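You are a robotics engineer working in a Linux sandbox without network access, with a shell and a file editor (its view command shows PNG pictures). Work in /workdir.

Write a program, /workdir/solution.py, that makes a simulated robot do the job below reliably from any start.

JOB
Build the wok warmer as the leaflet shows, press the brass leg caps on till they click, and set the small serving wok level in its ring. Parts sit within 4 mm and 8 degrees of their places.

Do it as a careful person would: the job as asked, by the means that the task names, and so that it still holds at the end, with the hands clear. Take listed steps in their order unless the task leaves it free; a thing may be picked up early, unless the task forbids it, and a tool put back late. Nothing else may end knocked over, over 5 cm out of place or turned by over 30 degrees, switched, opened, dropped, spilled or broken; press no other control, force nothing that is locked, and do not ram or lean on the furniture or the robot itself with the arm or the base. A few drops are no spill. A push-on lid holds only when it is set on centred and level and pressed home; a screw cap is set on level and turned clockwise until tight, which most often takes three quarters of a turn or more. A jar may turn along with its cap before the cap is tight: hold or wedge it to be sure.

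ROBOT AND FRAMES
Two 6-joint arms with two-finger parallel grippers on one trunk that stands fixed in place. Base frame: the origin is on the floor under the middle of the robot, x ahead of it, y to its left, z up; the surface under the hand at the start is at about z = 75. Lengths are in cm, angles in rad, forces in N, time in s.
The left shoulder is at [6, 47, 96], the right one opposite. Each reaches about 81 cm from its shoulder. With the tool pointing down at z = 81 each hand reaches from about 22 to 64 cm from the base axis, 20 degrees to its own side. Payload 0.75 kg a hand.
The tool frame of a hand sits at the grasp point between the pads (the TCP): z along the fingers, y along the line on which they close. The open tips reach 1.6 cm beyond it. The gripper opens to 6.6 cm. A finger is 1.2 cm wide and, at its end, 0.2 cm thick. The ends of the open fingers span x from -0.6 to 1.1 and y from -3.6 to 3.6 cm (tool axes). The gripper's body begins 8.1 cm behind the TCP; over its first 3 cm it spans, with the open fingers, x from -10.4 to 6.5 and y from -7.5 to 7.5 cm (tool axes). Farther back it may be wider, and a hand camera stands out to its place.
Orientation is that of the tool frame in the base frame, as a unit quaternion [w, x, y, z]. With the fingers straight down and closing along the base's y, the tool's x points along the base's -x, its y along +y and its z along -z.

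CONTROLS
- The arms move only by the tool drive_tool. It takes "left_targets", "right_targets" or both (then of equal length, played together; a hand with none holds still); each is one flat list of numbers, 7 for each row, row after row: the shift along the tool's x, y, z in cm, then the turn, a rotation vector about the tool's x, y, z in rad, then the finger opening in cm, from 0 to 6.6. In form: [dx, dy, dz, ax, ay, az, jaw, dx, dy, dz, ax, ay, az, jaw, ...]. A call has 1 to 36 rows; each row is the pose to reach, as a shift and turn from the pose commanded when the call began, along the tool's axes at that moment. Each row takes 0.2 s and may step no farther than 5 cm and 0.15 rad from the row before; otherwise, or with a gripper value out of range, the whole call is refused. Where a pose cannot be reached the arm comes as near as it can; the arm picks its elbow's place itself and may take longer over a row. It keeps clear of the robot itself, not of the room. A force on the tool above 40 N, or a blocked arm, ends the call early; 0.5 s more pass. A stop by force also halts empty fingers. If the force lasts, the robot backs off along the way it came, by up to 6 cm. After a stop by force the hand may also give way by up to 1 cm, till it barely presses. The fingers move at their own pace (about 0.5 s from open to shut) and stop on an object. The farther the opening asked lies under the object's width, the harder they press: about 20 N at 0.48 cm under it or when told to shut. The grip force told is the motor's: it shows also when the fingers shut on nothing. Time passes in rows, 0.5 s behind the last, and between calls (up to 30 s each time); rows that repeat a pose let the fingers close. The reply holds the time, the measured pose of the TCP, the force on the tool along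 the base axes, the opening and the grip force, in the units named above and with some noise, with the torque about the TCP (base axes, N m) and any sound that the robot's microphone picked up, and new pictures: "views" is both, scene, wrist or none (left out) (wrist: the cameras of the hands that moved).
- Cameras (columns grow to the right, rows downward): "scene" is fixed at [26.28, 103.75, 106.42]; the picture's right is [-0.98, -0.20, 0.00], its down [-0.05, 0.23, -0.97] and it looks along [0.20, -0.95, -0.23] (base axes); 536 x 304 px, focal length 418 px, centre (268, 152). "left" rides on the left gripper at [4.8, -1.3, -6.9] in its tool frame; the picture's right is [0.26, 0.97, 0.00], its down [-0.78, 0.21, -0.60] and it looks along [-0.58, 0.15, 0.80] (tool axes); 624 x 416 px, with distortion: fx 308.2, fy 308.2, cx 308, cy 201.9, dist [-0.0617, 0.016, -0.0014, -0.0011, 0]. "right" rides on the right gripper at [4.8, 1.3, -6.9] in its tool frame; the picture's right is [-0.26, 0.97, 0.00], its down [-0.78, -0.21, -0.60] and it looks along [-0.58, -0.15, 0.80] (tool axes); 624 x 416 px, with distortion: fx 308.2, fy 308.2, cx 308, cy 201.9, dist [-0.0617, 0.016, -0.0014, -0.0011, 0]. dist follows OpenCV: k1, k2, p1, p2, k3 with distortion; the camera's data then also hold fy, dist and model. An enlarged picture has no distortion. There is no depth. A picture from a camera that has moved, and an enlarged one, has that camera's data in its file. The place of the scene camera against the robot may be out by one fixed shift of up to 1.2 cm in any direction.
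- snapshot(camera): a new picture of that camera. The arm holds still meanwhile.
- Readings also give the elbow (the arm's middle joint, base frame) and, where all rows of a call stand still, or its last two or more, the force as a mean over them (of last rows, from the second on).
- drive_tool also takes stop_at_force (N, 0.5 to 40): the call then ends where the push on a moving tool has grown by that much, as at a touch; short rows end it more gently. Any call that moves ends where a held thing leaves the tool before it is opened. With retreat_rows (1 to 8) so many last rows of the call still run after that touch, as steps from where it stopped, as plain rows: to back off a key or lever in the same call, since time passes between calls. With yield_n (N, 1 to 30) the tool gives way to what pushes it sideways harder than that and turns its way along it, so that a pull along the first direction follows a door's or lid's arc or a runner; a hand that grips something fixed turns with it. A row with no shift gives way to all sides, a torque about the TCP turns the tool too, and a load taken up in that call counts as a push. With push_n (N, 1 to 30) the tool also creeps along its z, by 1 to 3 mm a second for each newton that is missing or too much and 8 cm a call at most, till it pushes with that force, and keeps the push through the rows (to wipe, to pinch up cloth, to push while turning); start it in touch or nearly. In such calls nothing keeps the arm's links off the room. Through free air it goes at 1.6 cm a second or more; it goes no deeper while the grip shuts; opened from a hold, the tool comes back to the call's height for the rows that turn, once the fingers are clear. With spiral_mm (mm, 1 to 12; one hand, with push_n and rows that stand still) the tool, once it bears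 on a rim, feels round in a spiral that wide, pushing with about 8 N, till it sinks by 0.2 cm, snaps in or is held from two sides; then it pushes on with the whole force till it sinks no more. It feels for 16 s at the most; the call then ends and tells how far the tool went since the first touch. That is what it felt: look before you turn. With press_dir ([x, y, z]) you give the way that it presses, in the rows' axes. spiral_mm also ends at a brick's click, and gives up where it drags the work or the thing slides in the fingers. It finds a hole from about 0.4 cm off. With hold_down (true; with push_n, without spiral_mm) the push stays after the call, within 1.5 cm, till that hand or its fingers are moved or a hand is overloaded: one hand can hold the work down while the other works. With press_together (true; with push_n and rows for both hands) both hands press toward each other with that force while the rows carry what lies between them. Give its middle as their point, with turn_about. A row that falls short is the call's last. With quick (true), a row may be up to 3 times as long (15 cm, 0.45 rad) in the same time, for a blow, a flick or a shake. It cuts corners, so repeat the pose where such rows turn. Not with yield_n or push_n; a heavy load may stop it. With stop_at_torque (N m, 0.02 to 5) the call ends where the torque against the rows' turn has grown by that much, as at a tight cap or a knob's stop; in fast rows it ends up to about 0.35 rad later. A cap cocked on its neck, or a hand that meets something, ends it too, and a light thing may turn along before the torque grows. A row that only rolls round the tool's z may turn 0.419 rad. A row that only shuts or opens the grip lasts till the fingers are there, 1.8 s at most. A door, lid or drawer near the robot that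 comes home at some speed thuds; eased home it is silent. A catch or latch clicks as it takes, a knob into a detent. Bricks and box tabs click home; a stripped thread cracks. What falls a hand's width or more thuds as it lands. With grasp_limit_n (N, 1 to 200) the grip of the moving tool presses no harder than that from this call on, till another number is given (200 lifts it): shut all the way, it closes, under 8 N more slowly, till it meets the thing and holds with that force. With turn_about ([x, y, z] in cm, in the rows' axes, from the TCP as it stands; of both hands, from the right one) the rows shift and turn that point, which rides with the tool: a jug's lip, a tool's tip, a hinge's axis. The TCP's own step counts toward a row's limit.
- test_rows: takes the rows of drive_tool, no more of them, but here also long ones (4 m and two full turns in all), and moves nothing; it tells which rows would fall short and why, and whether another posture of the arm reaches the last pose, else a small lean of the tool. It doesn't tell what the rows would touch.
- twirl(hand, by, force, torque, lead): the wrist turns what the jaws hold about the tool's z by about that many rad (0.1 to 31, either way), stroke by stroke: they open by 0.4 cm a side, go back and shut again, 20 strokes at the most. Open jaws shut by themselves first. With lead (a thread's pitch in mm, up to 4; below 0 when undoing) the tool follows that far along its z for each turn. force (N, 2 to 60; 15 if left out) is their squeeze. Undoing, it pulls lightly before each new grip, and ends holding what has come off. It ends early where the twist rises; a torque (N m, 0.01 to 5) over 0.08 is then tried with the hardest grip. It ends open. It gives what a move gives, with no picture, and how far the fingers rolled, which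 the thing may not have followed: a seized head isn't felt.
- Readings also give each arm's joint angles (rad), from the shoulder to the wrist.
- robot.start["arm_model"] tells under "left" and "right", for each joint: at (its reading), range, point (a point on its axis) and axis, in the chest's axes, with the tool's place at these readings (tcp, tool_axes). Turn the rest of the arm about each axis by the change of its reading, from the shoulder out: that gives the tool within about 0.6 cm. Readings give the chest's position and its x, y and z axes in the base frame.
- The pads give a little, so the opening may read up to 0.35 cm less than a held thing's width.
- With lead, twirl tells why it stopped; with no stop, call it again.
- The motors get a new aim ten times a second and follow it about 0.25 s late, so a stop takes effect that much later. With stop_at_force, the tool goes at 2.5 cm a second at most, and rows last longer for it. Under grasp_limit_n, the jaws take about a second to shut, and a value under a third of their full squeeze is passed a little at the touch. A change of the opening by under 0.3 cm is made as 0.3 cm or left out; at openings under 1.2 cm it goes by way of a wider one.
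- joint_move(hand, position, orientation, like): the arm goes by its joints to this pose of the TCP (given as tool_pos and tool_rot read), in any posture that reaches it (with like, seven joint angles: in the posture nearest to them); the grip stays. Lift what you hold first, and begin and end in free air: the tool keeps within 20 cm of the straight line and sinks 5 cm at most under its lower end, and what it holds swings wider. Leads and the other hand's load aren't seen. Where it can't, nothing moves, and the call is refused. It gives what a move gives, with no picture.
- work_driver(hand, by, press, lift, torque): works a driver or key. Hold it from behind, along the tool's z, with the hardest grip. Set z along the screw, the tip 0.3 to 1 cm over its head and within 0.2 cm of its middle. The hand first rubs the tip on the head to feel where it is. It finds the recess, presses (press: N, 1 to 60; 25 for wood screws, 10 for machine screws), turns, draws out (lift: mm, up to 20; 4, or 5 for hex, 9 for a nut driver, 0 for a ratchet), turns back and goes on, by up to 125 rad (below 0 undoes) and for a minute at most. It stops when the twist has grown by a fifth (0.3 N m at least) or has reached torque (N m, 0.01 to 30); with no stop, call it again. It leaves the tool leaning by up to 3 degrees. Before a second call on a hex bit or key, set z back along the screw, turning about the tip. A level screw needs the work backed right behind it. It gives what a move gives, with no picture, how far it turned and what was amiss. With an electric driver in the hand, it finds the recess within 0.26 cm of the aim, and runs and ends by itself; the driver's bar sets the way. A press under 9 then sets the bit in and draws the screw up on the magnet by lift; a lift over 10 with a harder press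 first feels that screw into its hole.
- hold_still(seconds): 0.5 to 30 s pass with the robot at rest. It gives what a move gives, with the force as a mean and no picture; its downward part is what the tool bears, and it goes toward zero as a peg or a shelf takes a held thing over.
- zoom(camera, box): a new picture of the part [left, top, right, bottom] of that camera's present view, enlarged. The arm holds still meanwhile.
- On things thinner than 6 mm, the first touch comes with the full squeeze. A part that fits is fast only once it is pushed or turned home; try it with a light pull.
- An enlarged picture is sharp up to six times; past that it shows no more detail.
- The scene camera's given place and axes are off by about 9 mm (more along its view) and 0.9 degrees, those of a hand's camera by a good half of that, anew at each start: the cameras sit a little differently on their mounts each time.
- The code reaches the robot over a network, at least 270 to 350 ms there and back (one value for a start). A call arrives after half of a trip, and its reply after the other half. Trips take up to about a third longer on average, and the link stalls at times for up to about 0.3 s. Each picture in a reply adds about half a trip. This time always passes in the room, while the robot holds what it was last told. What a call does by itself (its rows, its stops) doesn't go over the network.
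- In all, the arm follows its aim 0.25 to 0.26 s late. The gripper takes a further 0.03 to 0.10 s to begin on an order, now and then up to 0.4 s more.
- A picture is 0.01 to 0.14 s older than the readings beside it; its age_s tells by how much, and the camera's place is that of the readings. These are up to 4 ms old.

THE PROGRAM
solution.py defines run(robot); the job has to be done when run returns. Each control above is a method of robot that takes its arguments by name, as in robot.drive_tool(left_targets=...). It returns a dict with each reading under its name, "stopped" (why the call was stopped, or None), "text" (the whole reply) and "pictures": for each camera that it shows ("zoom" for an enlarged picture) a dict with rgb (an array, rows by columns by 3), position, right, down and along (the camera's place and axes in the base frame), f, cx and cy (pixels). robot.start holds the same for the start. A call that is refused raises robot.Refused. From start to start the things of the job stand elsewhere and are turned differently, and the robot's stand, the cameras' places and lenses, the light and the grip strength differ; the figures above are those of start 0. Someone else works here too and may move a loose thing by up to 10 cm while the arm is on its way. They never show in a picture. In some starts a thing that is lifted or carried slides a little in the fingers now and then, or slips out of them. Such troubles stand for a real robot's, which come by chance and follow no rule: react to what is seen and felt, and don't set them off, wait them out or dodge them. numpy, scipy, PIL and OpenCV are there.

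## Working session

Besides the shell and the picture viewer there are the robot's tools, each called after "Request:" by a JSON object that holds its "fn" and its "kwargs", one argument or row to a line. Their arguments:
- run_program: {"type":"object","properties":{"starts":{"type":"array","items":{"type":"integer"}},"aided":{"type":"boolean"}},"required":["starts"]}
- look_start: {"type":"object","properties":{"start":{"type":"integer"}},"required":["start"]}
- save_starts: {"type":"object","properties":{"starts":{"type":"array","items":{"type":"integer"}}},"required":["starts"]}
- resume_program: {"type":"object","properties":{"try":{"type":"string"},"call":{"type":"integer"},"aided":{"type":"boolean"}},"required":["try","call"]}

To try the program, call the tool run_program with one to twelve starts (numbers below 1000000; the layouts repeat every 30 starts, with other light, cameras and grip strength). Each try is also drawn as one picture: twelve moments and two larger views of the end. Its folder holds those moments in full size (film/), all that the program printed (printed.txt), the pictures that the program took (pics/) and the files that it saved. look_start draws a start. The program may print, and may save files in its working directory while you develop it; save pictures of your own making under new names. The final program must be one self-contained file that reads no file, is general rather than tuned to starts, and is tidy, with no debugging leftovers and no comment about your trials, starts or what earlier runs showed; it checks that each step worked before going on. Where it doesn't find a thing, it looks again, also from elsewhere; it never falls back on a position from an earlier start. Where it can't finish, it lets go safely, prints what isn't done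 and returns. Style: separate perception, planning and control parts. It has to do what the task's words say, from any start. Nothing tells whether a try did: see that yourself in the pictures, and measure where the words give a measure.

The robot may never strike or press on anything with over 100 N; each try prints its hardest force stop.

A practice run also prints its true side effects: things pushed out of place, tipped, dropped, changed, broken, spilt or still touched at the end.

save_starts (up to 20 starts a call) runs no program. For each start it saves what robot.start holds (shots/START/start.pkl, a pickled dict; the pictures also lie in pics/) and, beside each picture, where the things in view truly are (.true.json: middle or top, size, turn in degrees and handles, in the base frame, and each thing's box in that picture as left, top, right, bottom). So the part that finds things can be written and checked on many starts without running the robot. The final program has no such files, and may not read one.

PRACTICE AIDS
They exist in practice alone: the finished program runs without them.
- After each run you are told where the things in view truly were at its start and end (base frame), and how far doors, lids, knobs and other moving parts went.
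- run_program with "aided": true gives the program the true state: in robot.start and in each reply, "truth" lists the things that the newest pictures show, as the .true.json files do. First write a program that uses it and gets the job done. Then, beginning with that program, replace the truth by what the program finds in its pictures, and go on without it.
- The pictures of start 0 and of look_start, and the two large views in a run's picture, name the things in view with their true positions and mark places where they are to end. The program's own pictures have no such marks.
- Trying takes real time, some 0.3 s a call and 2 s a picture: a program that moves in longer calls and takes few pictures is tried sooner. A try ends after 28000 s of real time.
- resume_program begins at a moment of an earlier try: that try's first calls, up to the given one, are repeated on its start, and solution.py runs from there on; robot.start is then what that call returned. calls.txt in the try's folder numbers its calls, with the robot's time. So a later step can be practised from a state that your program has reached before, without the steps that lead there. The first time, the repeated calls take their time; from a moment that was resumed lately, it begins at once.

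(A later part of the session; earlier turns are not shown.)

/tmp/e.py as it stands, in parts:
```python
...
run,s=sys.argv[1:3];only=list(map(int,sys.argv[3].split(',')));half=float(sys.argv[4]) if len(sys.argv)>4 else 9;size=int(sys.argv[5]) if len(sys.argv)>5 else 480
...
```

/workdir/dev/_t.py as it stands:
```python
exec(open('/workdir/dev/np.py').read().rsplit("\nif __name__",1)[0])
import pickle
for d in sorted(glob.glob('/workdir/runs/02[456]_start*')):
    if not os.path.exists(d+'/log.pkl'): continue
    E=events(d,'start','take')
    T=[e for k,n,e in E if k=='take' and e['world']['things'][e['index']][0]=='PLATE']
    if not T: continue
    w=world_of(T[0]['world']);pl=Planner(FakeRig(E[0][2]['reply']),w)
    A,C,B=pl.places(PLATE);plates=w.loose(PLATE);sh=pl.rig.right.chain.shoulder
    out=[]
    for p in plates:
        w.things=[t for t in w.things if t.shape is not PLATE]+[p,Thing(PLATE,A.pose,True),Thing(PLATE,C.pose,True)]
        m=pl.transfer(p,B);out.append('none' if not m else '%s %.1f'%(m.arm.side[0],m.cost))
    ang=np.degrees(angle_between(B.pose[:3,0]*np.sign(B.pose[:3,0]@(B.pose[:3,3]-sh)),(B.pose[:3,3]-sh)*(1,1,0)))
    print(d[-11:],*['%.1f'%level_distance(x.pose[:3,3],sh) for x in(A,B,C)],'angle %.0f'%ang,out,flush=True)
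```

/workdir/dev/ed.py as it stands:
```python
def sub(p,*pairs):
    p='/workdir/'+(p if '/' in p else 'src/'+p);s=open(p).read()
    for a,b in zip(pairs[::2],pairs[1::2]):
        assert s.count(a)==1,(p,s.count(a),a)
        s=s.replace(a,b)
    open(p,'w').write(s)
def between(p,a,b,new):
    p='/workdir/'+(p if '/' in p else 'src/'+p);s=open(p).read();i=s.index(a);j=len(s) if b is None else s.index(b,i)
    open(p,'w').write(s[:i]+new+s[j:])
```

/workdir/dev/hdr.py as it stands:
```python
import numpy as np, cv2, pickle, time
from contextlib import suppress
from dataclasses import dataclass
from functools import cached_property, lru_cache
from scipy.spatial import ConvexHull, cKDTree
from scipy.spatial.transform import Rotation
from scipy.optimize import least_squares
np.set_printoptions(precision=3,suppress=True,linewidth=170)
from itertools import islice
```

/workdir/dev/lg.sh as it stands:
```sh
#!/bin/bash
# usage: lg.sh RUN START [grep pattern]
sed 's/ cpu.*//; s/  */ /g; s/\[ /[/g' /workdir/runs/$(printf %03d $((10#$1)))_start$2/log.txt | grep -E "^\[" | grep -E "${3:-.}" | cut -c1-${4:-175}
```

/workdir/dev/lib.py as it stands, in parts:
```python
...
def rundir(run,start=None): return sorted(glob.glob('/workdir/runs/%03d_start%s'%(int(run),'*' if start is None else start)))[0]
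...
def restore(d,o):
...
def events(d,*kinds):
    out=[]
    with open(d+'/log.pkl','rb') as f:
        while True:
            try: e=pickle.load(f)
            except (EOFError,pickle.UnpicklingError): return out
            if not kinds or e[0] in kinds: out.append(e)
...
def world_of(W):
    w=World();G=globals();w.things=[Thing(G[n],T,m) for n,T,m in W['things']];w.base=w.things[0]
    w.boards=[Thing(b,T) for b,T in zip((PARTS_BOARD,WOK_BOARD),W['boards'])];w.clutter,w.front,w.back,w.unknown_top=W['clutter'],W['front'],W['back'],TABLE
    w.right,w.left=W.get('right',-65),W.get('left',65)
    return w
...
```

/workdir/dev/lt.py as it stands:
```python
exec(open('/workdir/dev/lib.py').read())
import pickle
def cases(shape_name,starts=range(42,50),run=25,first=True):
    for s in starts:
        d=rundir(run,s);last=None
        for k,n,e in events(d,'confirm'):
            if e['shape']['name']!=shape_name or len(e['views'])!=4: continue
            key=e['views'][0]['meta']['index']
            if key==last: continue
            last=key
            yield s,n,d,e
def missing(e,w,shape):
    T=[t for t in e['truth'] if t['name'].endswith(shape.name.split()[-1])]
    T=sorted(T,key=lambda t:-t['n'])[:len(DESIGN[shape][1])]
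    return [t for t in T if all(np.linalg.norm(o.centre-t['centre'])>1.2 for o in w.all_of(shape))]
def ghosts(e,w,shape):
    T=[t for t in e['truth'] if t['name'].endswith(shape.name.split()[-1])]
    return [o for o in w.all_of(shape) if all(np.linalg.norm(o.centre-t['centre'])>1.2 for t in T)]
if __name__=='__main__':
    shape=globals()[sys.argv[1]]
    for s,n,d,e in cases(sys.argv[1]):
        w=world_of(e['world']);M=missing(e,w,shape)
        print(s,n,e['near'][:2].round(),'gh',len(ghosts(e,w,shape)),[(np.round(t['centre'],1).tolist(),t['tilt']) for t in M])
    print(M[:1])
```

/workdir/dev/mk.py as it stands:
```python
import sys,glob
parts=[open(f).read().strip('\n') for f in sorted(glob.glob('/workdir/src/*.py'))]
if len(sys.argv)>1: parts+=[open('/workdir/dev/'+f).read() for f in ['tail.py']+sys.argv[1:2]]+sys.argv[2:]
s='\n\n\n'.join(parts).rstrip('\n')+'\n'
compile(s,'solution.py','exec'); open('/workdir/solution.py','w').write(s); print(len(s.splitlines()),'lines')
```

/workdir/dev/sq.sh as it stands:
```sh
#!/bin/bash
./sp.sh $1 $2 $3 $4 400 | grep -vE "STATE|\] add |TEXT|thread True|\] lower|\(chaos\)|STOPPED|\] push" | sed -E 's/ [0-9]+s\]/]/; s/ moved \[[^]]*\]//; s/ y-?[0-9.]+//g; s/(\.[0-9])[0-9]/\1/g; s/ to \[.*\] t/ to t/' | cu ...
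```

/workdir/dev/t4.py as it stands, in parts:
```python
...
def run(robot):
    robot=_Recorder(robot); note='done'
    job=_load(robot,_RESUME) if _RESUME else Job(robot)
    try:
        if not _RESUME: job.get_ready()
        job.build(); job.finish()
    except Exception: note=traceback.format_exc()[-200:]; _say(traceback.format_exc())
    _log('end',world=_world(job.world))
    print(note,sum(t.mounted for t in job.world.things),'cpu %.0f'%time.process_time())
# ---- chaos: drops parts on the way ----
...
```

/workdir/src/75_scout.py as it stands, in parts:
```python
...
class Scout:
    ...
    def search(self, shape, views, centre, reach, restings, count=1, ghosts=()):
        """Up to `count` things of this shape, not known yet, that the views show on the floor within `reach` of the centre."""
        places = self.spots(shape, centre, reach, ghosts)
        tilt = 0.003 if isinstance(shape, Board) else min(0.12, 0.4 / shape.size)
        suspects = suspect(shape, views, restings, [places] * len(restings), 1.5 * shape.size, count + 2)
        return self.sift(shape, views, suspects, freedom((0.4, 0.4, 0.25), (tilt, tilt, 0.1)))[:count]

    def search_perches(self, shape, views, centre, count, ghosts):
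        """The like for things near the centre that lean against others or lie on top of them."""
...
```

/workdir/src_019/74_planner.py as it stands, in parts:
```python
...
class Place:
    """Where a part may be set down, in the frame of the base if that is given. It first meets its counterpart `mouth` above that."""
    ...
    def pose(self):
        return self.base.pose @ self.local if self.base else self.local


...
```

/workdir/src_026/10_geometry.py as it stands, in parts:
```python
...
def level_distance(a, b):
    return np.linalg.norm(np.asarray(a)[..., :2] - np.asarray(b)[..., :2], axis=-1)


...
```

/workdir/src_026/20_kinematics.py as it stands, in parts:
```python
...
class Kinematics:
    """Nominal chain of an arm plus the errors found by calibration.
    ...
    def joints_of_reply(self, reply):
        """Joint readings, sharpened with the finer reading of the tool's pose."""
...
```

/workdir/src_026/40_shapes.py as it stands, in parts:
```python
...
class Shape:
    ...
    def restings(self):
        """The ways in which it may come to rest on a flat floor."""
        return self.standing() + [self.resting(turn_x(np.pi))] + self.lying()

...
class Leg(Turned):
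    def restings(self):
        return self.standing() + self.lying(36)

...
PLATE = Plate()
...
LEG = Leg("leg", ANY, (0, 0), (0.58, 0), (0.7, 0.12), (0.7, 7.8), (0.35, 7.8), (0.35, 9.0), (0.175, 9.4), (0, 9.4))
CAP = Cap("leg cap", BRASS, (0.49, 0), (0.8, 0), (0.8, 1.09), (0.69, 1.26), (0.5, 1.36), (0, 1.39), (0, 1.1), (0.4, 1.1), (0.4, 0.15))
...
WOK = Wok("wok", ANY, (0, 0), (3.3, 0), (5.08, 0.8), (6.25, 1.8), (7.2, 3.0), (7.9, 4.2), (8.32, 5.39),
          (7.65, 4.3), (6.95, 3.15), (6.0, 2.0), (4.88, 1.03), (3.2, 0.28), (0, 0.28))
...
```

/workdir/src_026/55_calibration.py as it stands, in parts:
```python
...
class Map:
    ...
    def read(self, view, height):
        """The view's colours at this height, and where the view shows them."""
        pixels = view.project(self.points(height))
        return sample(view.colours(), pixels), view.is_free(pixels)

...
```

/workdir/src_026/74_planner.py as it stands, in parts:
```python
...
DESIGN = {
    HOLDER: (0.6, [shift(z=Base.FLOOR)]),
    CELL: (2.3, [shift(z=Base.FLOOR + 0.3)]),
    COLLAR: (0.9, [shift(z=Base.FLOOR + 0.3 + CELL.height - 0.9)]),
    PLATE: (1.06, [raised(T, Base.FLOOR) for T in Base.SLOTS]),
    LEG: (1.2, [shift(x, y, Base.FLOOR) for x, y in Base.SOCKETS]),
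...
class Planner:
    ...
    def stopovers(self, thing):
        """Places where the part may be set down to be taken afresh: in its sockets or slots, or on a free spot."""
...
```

```bash
cd /workdir/dev; sed -i "s/if k=='take' and e\['world'\]/if k=='take' and 'index' in e and e['world']/" _t.py; timeout 550 python _t.py
```

```text
025_start42 65.1 62.4 54.5 angle 29 ['r 1.6', 'r 1.5', 'r 1.5']
025_start43 64.9 63.5 55.4 angle 39 ['r 2.0', 'r 1.9', 'r 1.9']
025_start44 63.1 60.7 52.7 angle 31 ['r 1.3', 'r 1.3', 'r 1.3']
025_start45 59.0 51.2 49.2 angle 26 ['r 0.8', 'r 0.8', 'r 0.8']
025_start46 63.7 57.8 55.6 angle 26 ['r 1.0', 'r 1.1', 'r 1.2']
025_start47 61.7 55.3 53.6 angle 29 ['r 1.0', 'r 1.1', 'r 1.2']
025_start48 72.3 68.4 65.4 angle 20 ['r 2.8', 'r 2.6', 'r 2.7']
025_start49 64.9 63.6 55.5 angle 40 ['r 1.9', 'r 1.9', 'r 1.9']
026_start50 64.2 56.3 54.5 angle 28 ['r 1.0', 'r 1.1', 'r 1.2']
026_start51 65.7 57.7 56.2 angle 30 ['r 1.0', 'r 1.1', 'r 1.2']
026_start55 65.2 59.8 53.6 angle 6 ['r 1.1', 'r 1.1', 'r 1.2']
026_start57 63.7 62.5 55.8 angle 40 ['r 1.7', 'r 1.7', 'r 1.7']
026_start58 59.9 58.6 50.4 angle 40 ['r 1.1', 'r 1.1', 'r 1.2']
026_start60 73.3 72.7 65.2 angle 44 ['none', 'none', 'l 11.8']
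026_start61 63.8 62.0 53.9 angle 36 ['r 1.6', 'r 1.5', 'r 1.5']
```

```bash
cd /workdir/dev; cat > _e.py <<'E'
from ed import *
between('74_planner.py','        """Where the parts of this shape belong; those','    def is_vacant','''        """Where the parts of this shape belong. The farthest come first, so that the nearer ones can serve as stopovers.

        If it is in easy reach, the last slot is one that runs toward the parts board, because in such a one a fallen
        plate can be set right.
        """
        mouth, poses = DESIGN[shape]

        def distance(place):
            return level_distance(place.pose[:3, 3], self.rig.right.chain.shoulder)

        places = sorted((Place(T, mouth, self.world.base) for T in poses), key=distance, reverse=True)
        if shape is PLATE and distance(places[1]) < 67:
            places.append(places.pop(1))
        return places

''')
E
python _e.py; ./sq.sh 26 58 895 970 190; echo; ./sq.sh 26 50 470 570 190; echo; ./sq.sh 26 55 835 925 190
```

```text
[895] inspect 0.6 [64.7 23.7 75.8] t0.1
[902] clasp width 0.2 off [0.2 0. 0.1 -0.4 -0.3 0.6]
[908] gauge 0.5 0.6 off place [-0.8 0.4 2.1 6.4 1.5 -2.2]
[917] gauge 0.6 off place [0.1 -0.1 2.2 -0.5 -0.3 -0.2]
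[925] gauge 0.7 off place [-0.0 -0.0 0.5 0.5 0.0 -0.9]
[926] seat True hand off [0.2 0.0 -0.0 0.1 -0.5 0.0] force [0.6 -0.5 0.1]
[931] gauge 0.7 off place [0.3 -0.0 0.0 0.5 -2.3 -0.2]
[931] TROUBLE the wok has not stayed in its place
[931] TAKE wok right [42.0 -5.2 83.4] t2.4 pitch 26/26 cost 1.9 to t0.0
[934] inspect 0.6 [42.0 -5.2 83.4] t2.6
[939] clasp width 0.3 off [-0.2 0.3 -0.0 0.5 -0.0 1.0]
[946] gauge 0.5 0.5 0.5 off place [0.7 -0.4 3.0 -5.4 -2.3 -3.3]
[955] gauge 0.6 0.6 0.5 off place [-0.0 0.0 1.4 0.1 0.3 -0.0]
[961] gauge 0.6 0.6 0.6 off place [0.0 -0.1 0.2 -0.1 -0.4 -0.1]
[962] seat True hand off [0.0 -0.0 -0.0 0.1 -0.5 -0.0] force [0.3 -0.2 1. ]
[967] gauge 0.7 off place [0.0 -0.0 -0.1 -0.2 -0.3 0.3]

[472] clasp width 1.2 off [0.1 -0.0 0.0 0.5 -0.5 -0.2]
[478] gauge 0.8 off place [-0.2 -0.0 3.2 0.5 -1.6 -0.0]
[487] gauge 0.8 off place [-0.0 -0.2 1.4 -0.2 -0.0 0. ]
[495] gauge 0.8 off place [0.3 0.3 1.2 0.0 0.0 -0. ]
[495] thread False
[499] gauge 0.8 off place [0.3 0.3 2.8 0.0 -0.1 -0. ]
[508] gauge 0.8 off place [-0.2 -0.0 1.6 0.2 0.5 -0. ]
[516] gauge 0.8 off place [0.1 0.1 1.1 -0.3 0.2 0. ]
[516] thread False
[520] gauge 0.8 off place [0.1 0.1 3.0 -0.4 0.5 0. ]
[529] gauge 0.8 off place [0.3 0.1 1.9 0.8 -0.6 0. ]
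[537] gauge 0.8 off place [0.3 0.3 1.2 0.3 0.3 -0. ]
[537] thread False
[539] TROUBLE the leg does not go in
[540] AGAIN to t0.0
[544] gauge 0.8 off place [-0.1 0.0 3.8 0.2 -0.1 0. ]
[553] gauge 0.8 off place [-0.1 0.0 1.5 -0.3 0.1 0. ]
[561] gauge 0.8 off place [-0.0 -0.0 0.6 0.7 -0.4 0. ]
[564] seat True hand off [0. -0.0 0.1 0.0 0.1 -0. ] force [3.8 3.8 13.6]
[569] gauge 0.8 off place [0.0 0.0 0.0 -0.0 0.0 -0. ]
[569] TAKE leg right [61.4 -12.1 75.9 ] t0.0 pitch 20/20 cost 1.9 to t0.0

[837] transfer none
[837] NUDGE right side [66.0 -11.6 78.0] [64.2 -7.5 78.0]
[840] inspect 0.8 [65.2 -9.9 75.6 ] t87.8
[855] TROUBLE no hand can bring a leg cap to its place
[855] FIND leg cap [64.3 -6.6 75.1] 4
[864] search leg cap [65.2 -6.9 75.7] t104
[866] study 0.8 [64.8 -6.9 75.8] t91.2
[866] transfer none
[866] NUDGE right side [65.1 -8.9 77.9] [62.9 -5.7 77.9]
[869] inspect 0.8 [64.7 -6.9 75.6] t91.3
[884] TROUBLE no hand can bring a leg cap to its place
[884] FIND leg cap [63.1 -3.9 75.1 ] 4
[893] search leg cap [64.8 -5.7 75.8] t106
[896] study 0.8 [64.5 -5.6 75.7] t87.5
[896] transfer detour
[896] TAKE leg cap right [64.5 -5.6 75.7] t87.5 pitch 48/46 cost 65.2 to t90.0
[899] inspect 0.8 [64.5 -5.6 75.7] t87.7
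[906] clasp width 1.7 off [-0.0 0.0 0.0 0.1 0. -0.2 ]
[919] transfer detour
[919] TAKE leg cap right [34.6 -14.2 76.7] t90.0 pitch 0/0 cost 29.5 to t90.0
[922] inspect 0.8 [34.8 -14.3 76.5] t86.9
```

```bash
cd /workdir/dev; ./lg.sh 26 50 . 230 | awk -F'[][ ]' '$2>=470 && $2<=566'; cat > _t.py <<'E'
exec(open('/workdir/dev/lib.py').read())
np.set_printoptions(precision=2,suppress=True,linewidth=190)
d=rundir(26,50);E=events(d,'call','start');st=E[0][2]['reply'];ch=Kinematics('right',st)
for k,n,e in E:
    if k=='call' and 487<=n<=495 and 'right_tool_pos' in e['reply']:
        r=e['reply'];print(n,e['name'],list(e['args']),r['right_tool_pos'],(ch.joints_of_reply(r)*1000).round(),r['right_wrist_force'])
E
python _t.py
```

```text
[472 1093s] clasp width 1.29 off [0.16 -0.03 0.06 0.51 -0.54 -0.25]
[478 1103s] gauge 0.83 moved [0.01 0.03 -0.02 1.09 -0.88 0.03] off place [-0.21 -0.08 3.25 0.52 -1.65 -0.01] | 0.62/144[-0.01 -0.01 0.01 0.22] 0.64/269[-0.03 0.05 0.02 0.12]
[487 1124s] gauge 0.85 moved [-0.02 -0.01 0.03 -0.01 0.02 -0. ] off place [-0.08 -0.21 1.49 -0.27 -0.05 0. ] | 0.52/132[-0.03 -0.05 -0.02 0.22] 0.71/275[-0.03 0.01 0. -0.09] 0.64/258[-0.02 0.07 0.04 0.11]
[493 1136s] lower hand off [0.44 0.45 1.24 1.05 -0.73 0.01]
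[495 1138s] gauge 0.86 moved [-0.1 -0.12 0.04 -1.1 0.73 -0. ] off place [0.34 0.34 1.28 0.01 0.01 -0. ] | 0.57/135[0. -0.04 -0.03 0.29] 0.71/274[-0.01 -0.01 0. -0.1 ]
[495 1138s] thread False
[499 1144s] gauge 0.88 moved [0.03 0.01 0. 0.21 -0.13 0.02] off place [0.33 0.32 2.84 0.04 -0.13 -0. ] | 0.61/147[-0. -0.01 -0.02 0.24] 0.70/286[-0.01 0. 0.01 -0.1 ]
[508 1164s] gauge 0.82 moved [0.01 0.02 -0.02 0.07 -0.05 0.02] off place [-0.2 -0.01 1.69 0.23 0.54 -0. ] | 0.52/132[-0.02 -0.05 -0.02 0.25] 0.64/250[-0.02 0.08 0.02 0.12] 0.70/275[-0.01 0.01 0. -0.08]
[514 1178s] lower hand off [0.24 0.27 1.2 0.74 -0.62 0. ]
[516 1179s] gauge 0.82 moved [-0.07 -0.07 -0.02 -1.05 0.79 -0. ] off place [0.15 0.18 1.14 -0.35 0.22 0. ] | 0.54/132[0. -0.05 -0. 0.35] 0.65/240[-0.02 0.07 0.02 0.09]
[516 1179s] thread False
[520 1185s] gauge 0.81 moved [-0.02 -0.05 0.02 -0.14 0.23 0.02] off place [0.11 0.17 3.01 -0.4 0.5 0. ] | 0.59/146[-0.01 -0.01 -0.01 0.22] 0.64/256[-0.02 0.06 0.02 0.12]
[529 1206s] gauge 0.84 moved [-0.01 -0.01 -0.01 0.1 -0.1 0.01] off place [0.33 0.16 1.94 0.83 -0.66 0. ] | 0.57/138[-0. -0.03 -0.03 0.22] 0.71/281[-0.01 0.02 0. -0.06] 0.64/253[-0.02 0.06 0.04 0.13]
[535 1220s] lower hand off [0.42 0.5 1.28 1.28 -0.6 0.01]
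[537 1221s] gauge 0.87 moved [-0.13 -0.13 -0.01 -0.99 1. 0.02] off place [0.31 0.39 1.27 0.36 0.37 -0. ] | 0.57/135[-0.01 -0.02 0.03 0.18] 0.71/262[-0. 0.01 -0.01 -0.07]
[537 1221s] thread False
[539 1226s] TROUBLE the leg does not go in | persist:2698 mount:2778 deliver:2621 insert:2608
[540 1228s] AGAIN to xyz [42.51 -1.74 76. ] tilt 0.0 yaw 91.5
[544 1239s] gauge 0.84 moved [0.06 0.02 0. 0.04 -0.1 0.01] off place [-0.11 0.05 3.87 0.23 -0.14 0. ] | 0.63/152[-0.05 -0.03 -0. 0.18] 0.63/270[-0.01 0.07 0.04 0.16]
[553 1259s] gauge 0.84 moved [-0.02 -0.03 -0.01 -0.15 0.1 0. ] off place [-0.14 0.01 1.55 -0.37 0.19 0. ] | 0.55/132[-0.04 -0.02 -0. 0.16] 0.71/277[-0.04 0.01 0.01 -0.09] 0.61/260[-0.01 0.06 0.03 0.13]
[559 1272s] lower hand off [-0.08 -0.15 0.62 -0.27 0.24 0. ]
[561 1274s] gauge 0.85 moved [0.05 0.12 0.08 0.95 -0.78 -0.02] off place [-0.04 -0.03 0.67 0.7 -0.49 0. ] | 0.54/124[0.02 -0.02 -0.08 0.47] 0.69/268[0. -0.01 -0.01 -0.06]
[561 1274s] thread True
[564 1281s] seat True hand off [0. -0.01 0.12 0.03 0.11 -0. ] force [3.8 3.8 13.6]
488 drive_tool ['right_targets'] [42.71, -2.65, 84.59] [ 888.  711. 1239.  -33.  907.   82.] [2.9, 4.7, -0.2]
489 drive_tool ['right_targets'] [42.47, -2.79, 84.65] [ 888.  711. 1233.  -26.  930.   74.] [-3.9, -4.9, 0.5]
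490 drive_tool ['right_targets'] [42.73, -2.6, 84.8] [ 890.  714. 1225.  -37.  925.   91.] [-6.3, -7.7, 0.2]
491 drive_tool ['right_targets'] [42.62, -2.47, 84.52] [ 891.  720. 1222.  -31.  923.   79.] [-5.1, -7.4, 0.4]
492 drive_tool ['right_targets'] [42.93, -2.4, 84.4] [ 887.  724. 1221.  -28.  910.   73.] [-2.3, -1.6, 1.5]
493 drive_tool ['right_targets'] [43.05, -2.31, 84.35] [ 885.  722. 1229.  -25.  891.   72.] [3.8, 3.9, 10.1]
494 drive_tool ['right_targets', 'views'] [43.05, -2.31, 84.35] [ 885.  722. 1229.  -24.  890.   71.] [1.9, 4.8, 9.3]
```

```bash
cd /workdir; sed -i "s/'cpu %.0f'%time.process_time())\$/'cpu %.0f'%time.process_time(),'MB',__import__('resource').getrusage(0).ru_maxrss\/\/1024)/" dev/t3.py; tail -2 dev/t3.py; cat dev/t3.py dev/chaos.py > dev/t4.py; cd dev; cat > _t.py <<'E'
exec(open('/workdir/dev/lt.py').read().rsplit("\nif __name__",1)[0])
import resource,time
class S(Scout):
    def __init__(s,w): s.world=w
mb=lambda:resource.getrusage(0).ru_maxrss//1024
print('import',mb())
d=rundir(26,51);E=[(m,e) for k,m,e in events(d,'confirm')];print('events',mb())
m,e=max(E,key=lambda x:len(x[1]['views']))
w=world_of(e['world']);V=restore(d,e['views']);sc=S(w);print(len(V),mb())
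for sh,reach in((WOK,25),(CAP,25),(LEG,70)):
    t0=time.time();sc.search(sh,V,e['near'][:2],reach,sh.restings(),3,[]);print(sh.name,mb(),time.time()-t0)
t0=time.time();sc.search_perches(CAP,V,e['near'],3,[]);print(mb(),time.time()-t0)
E
python _t.py
```

```text
    _log('end',world=_world(job.world))
    print(note,sum(t.mounted for t in job.world.things),'cpu %.0f'%time.process_time(),'MB',__import__('resource').getrusage(0).ru_maxrss//1024)
import 100
events 100
19 113
wok 178 37.61379623413086
leg cap 178 54.479846715927124
leg 178 261.4215021133423
234 137.91585564613342
```

```bash
cd /workdir; python dev/mk.py t3.py; rm -rf src_027; cp -r src src_027
```

```text
2976 lines
```

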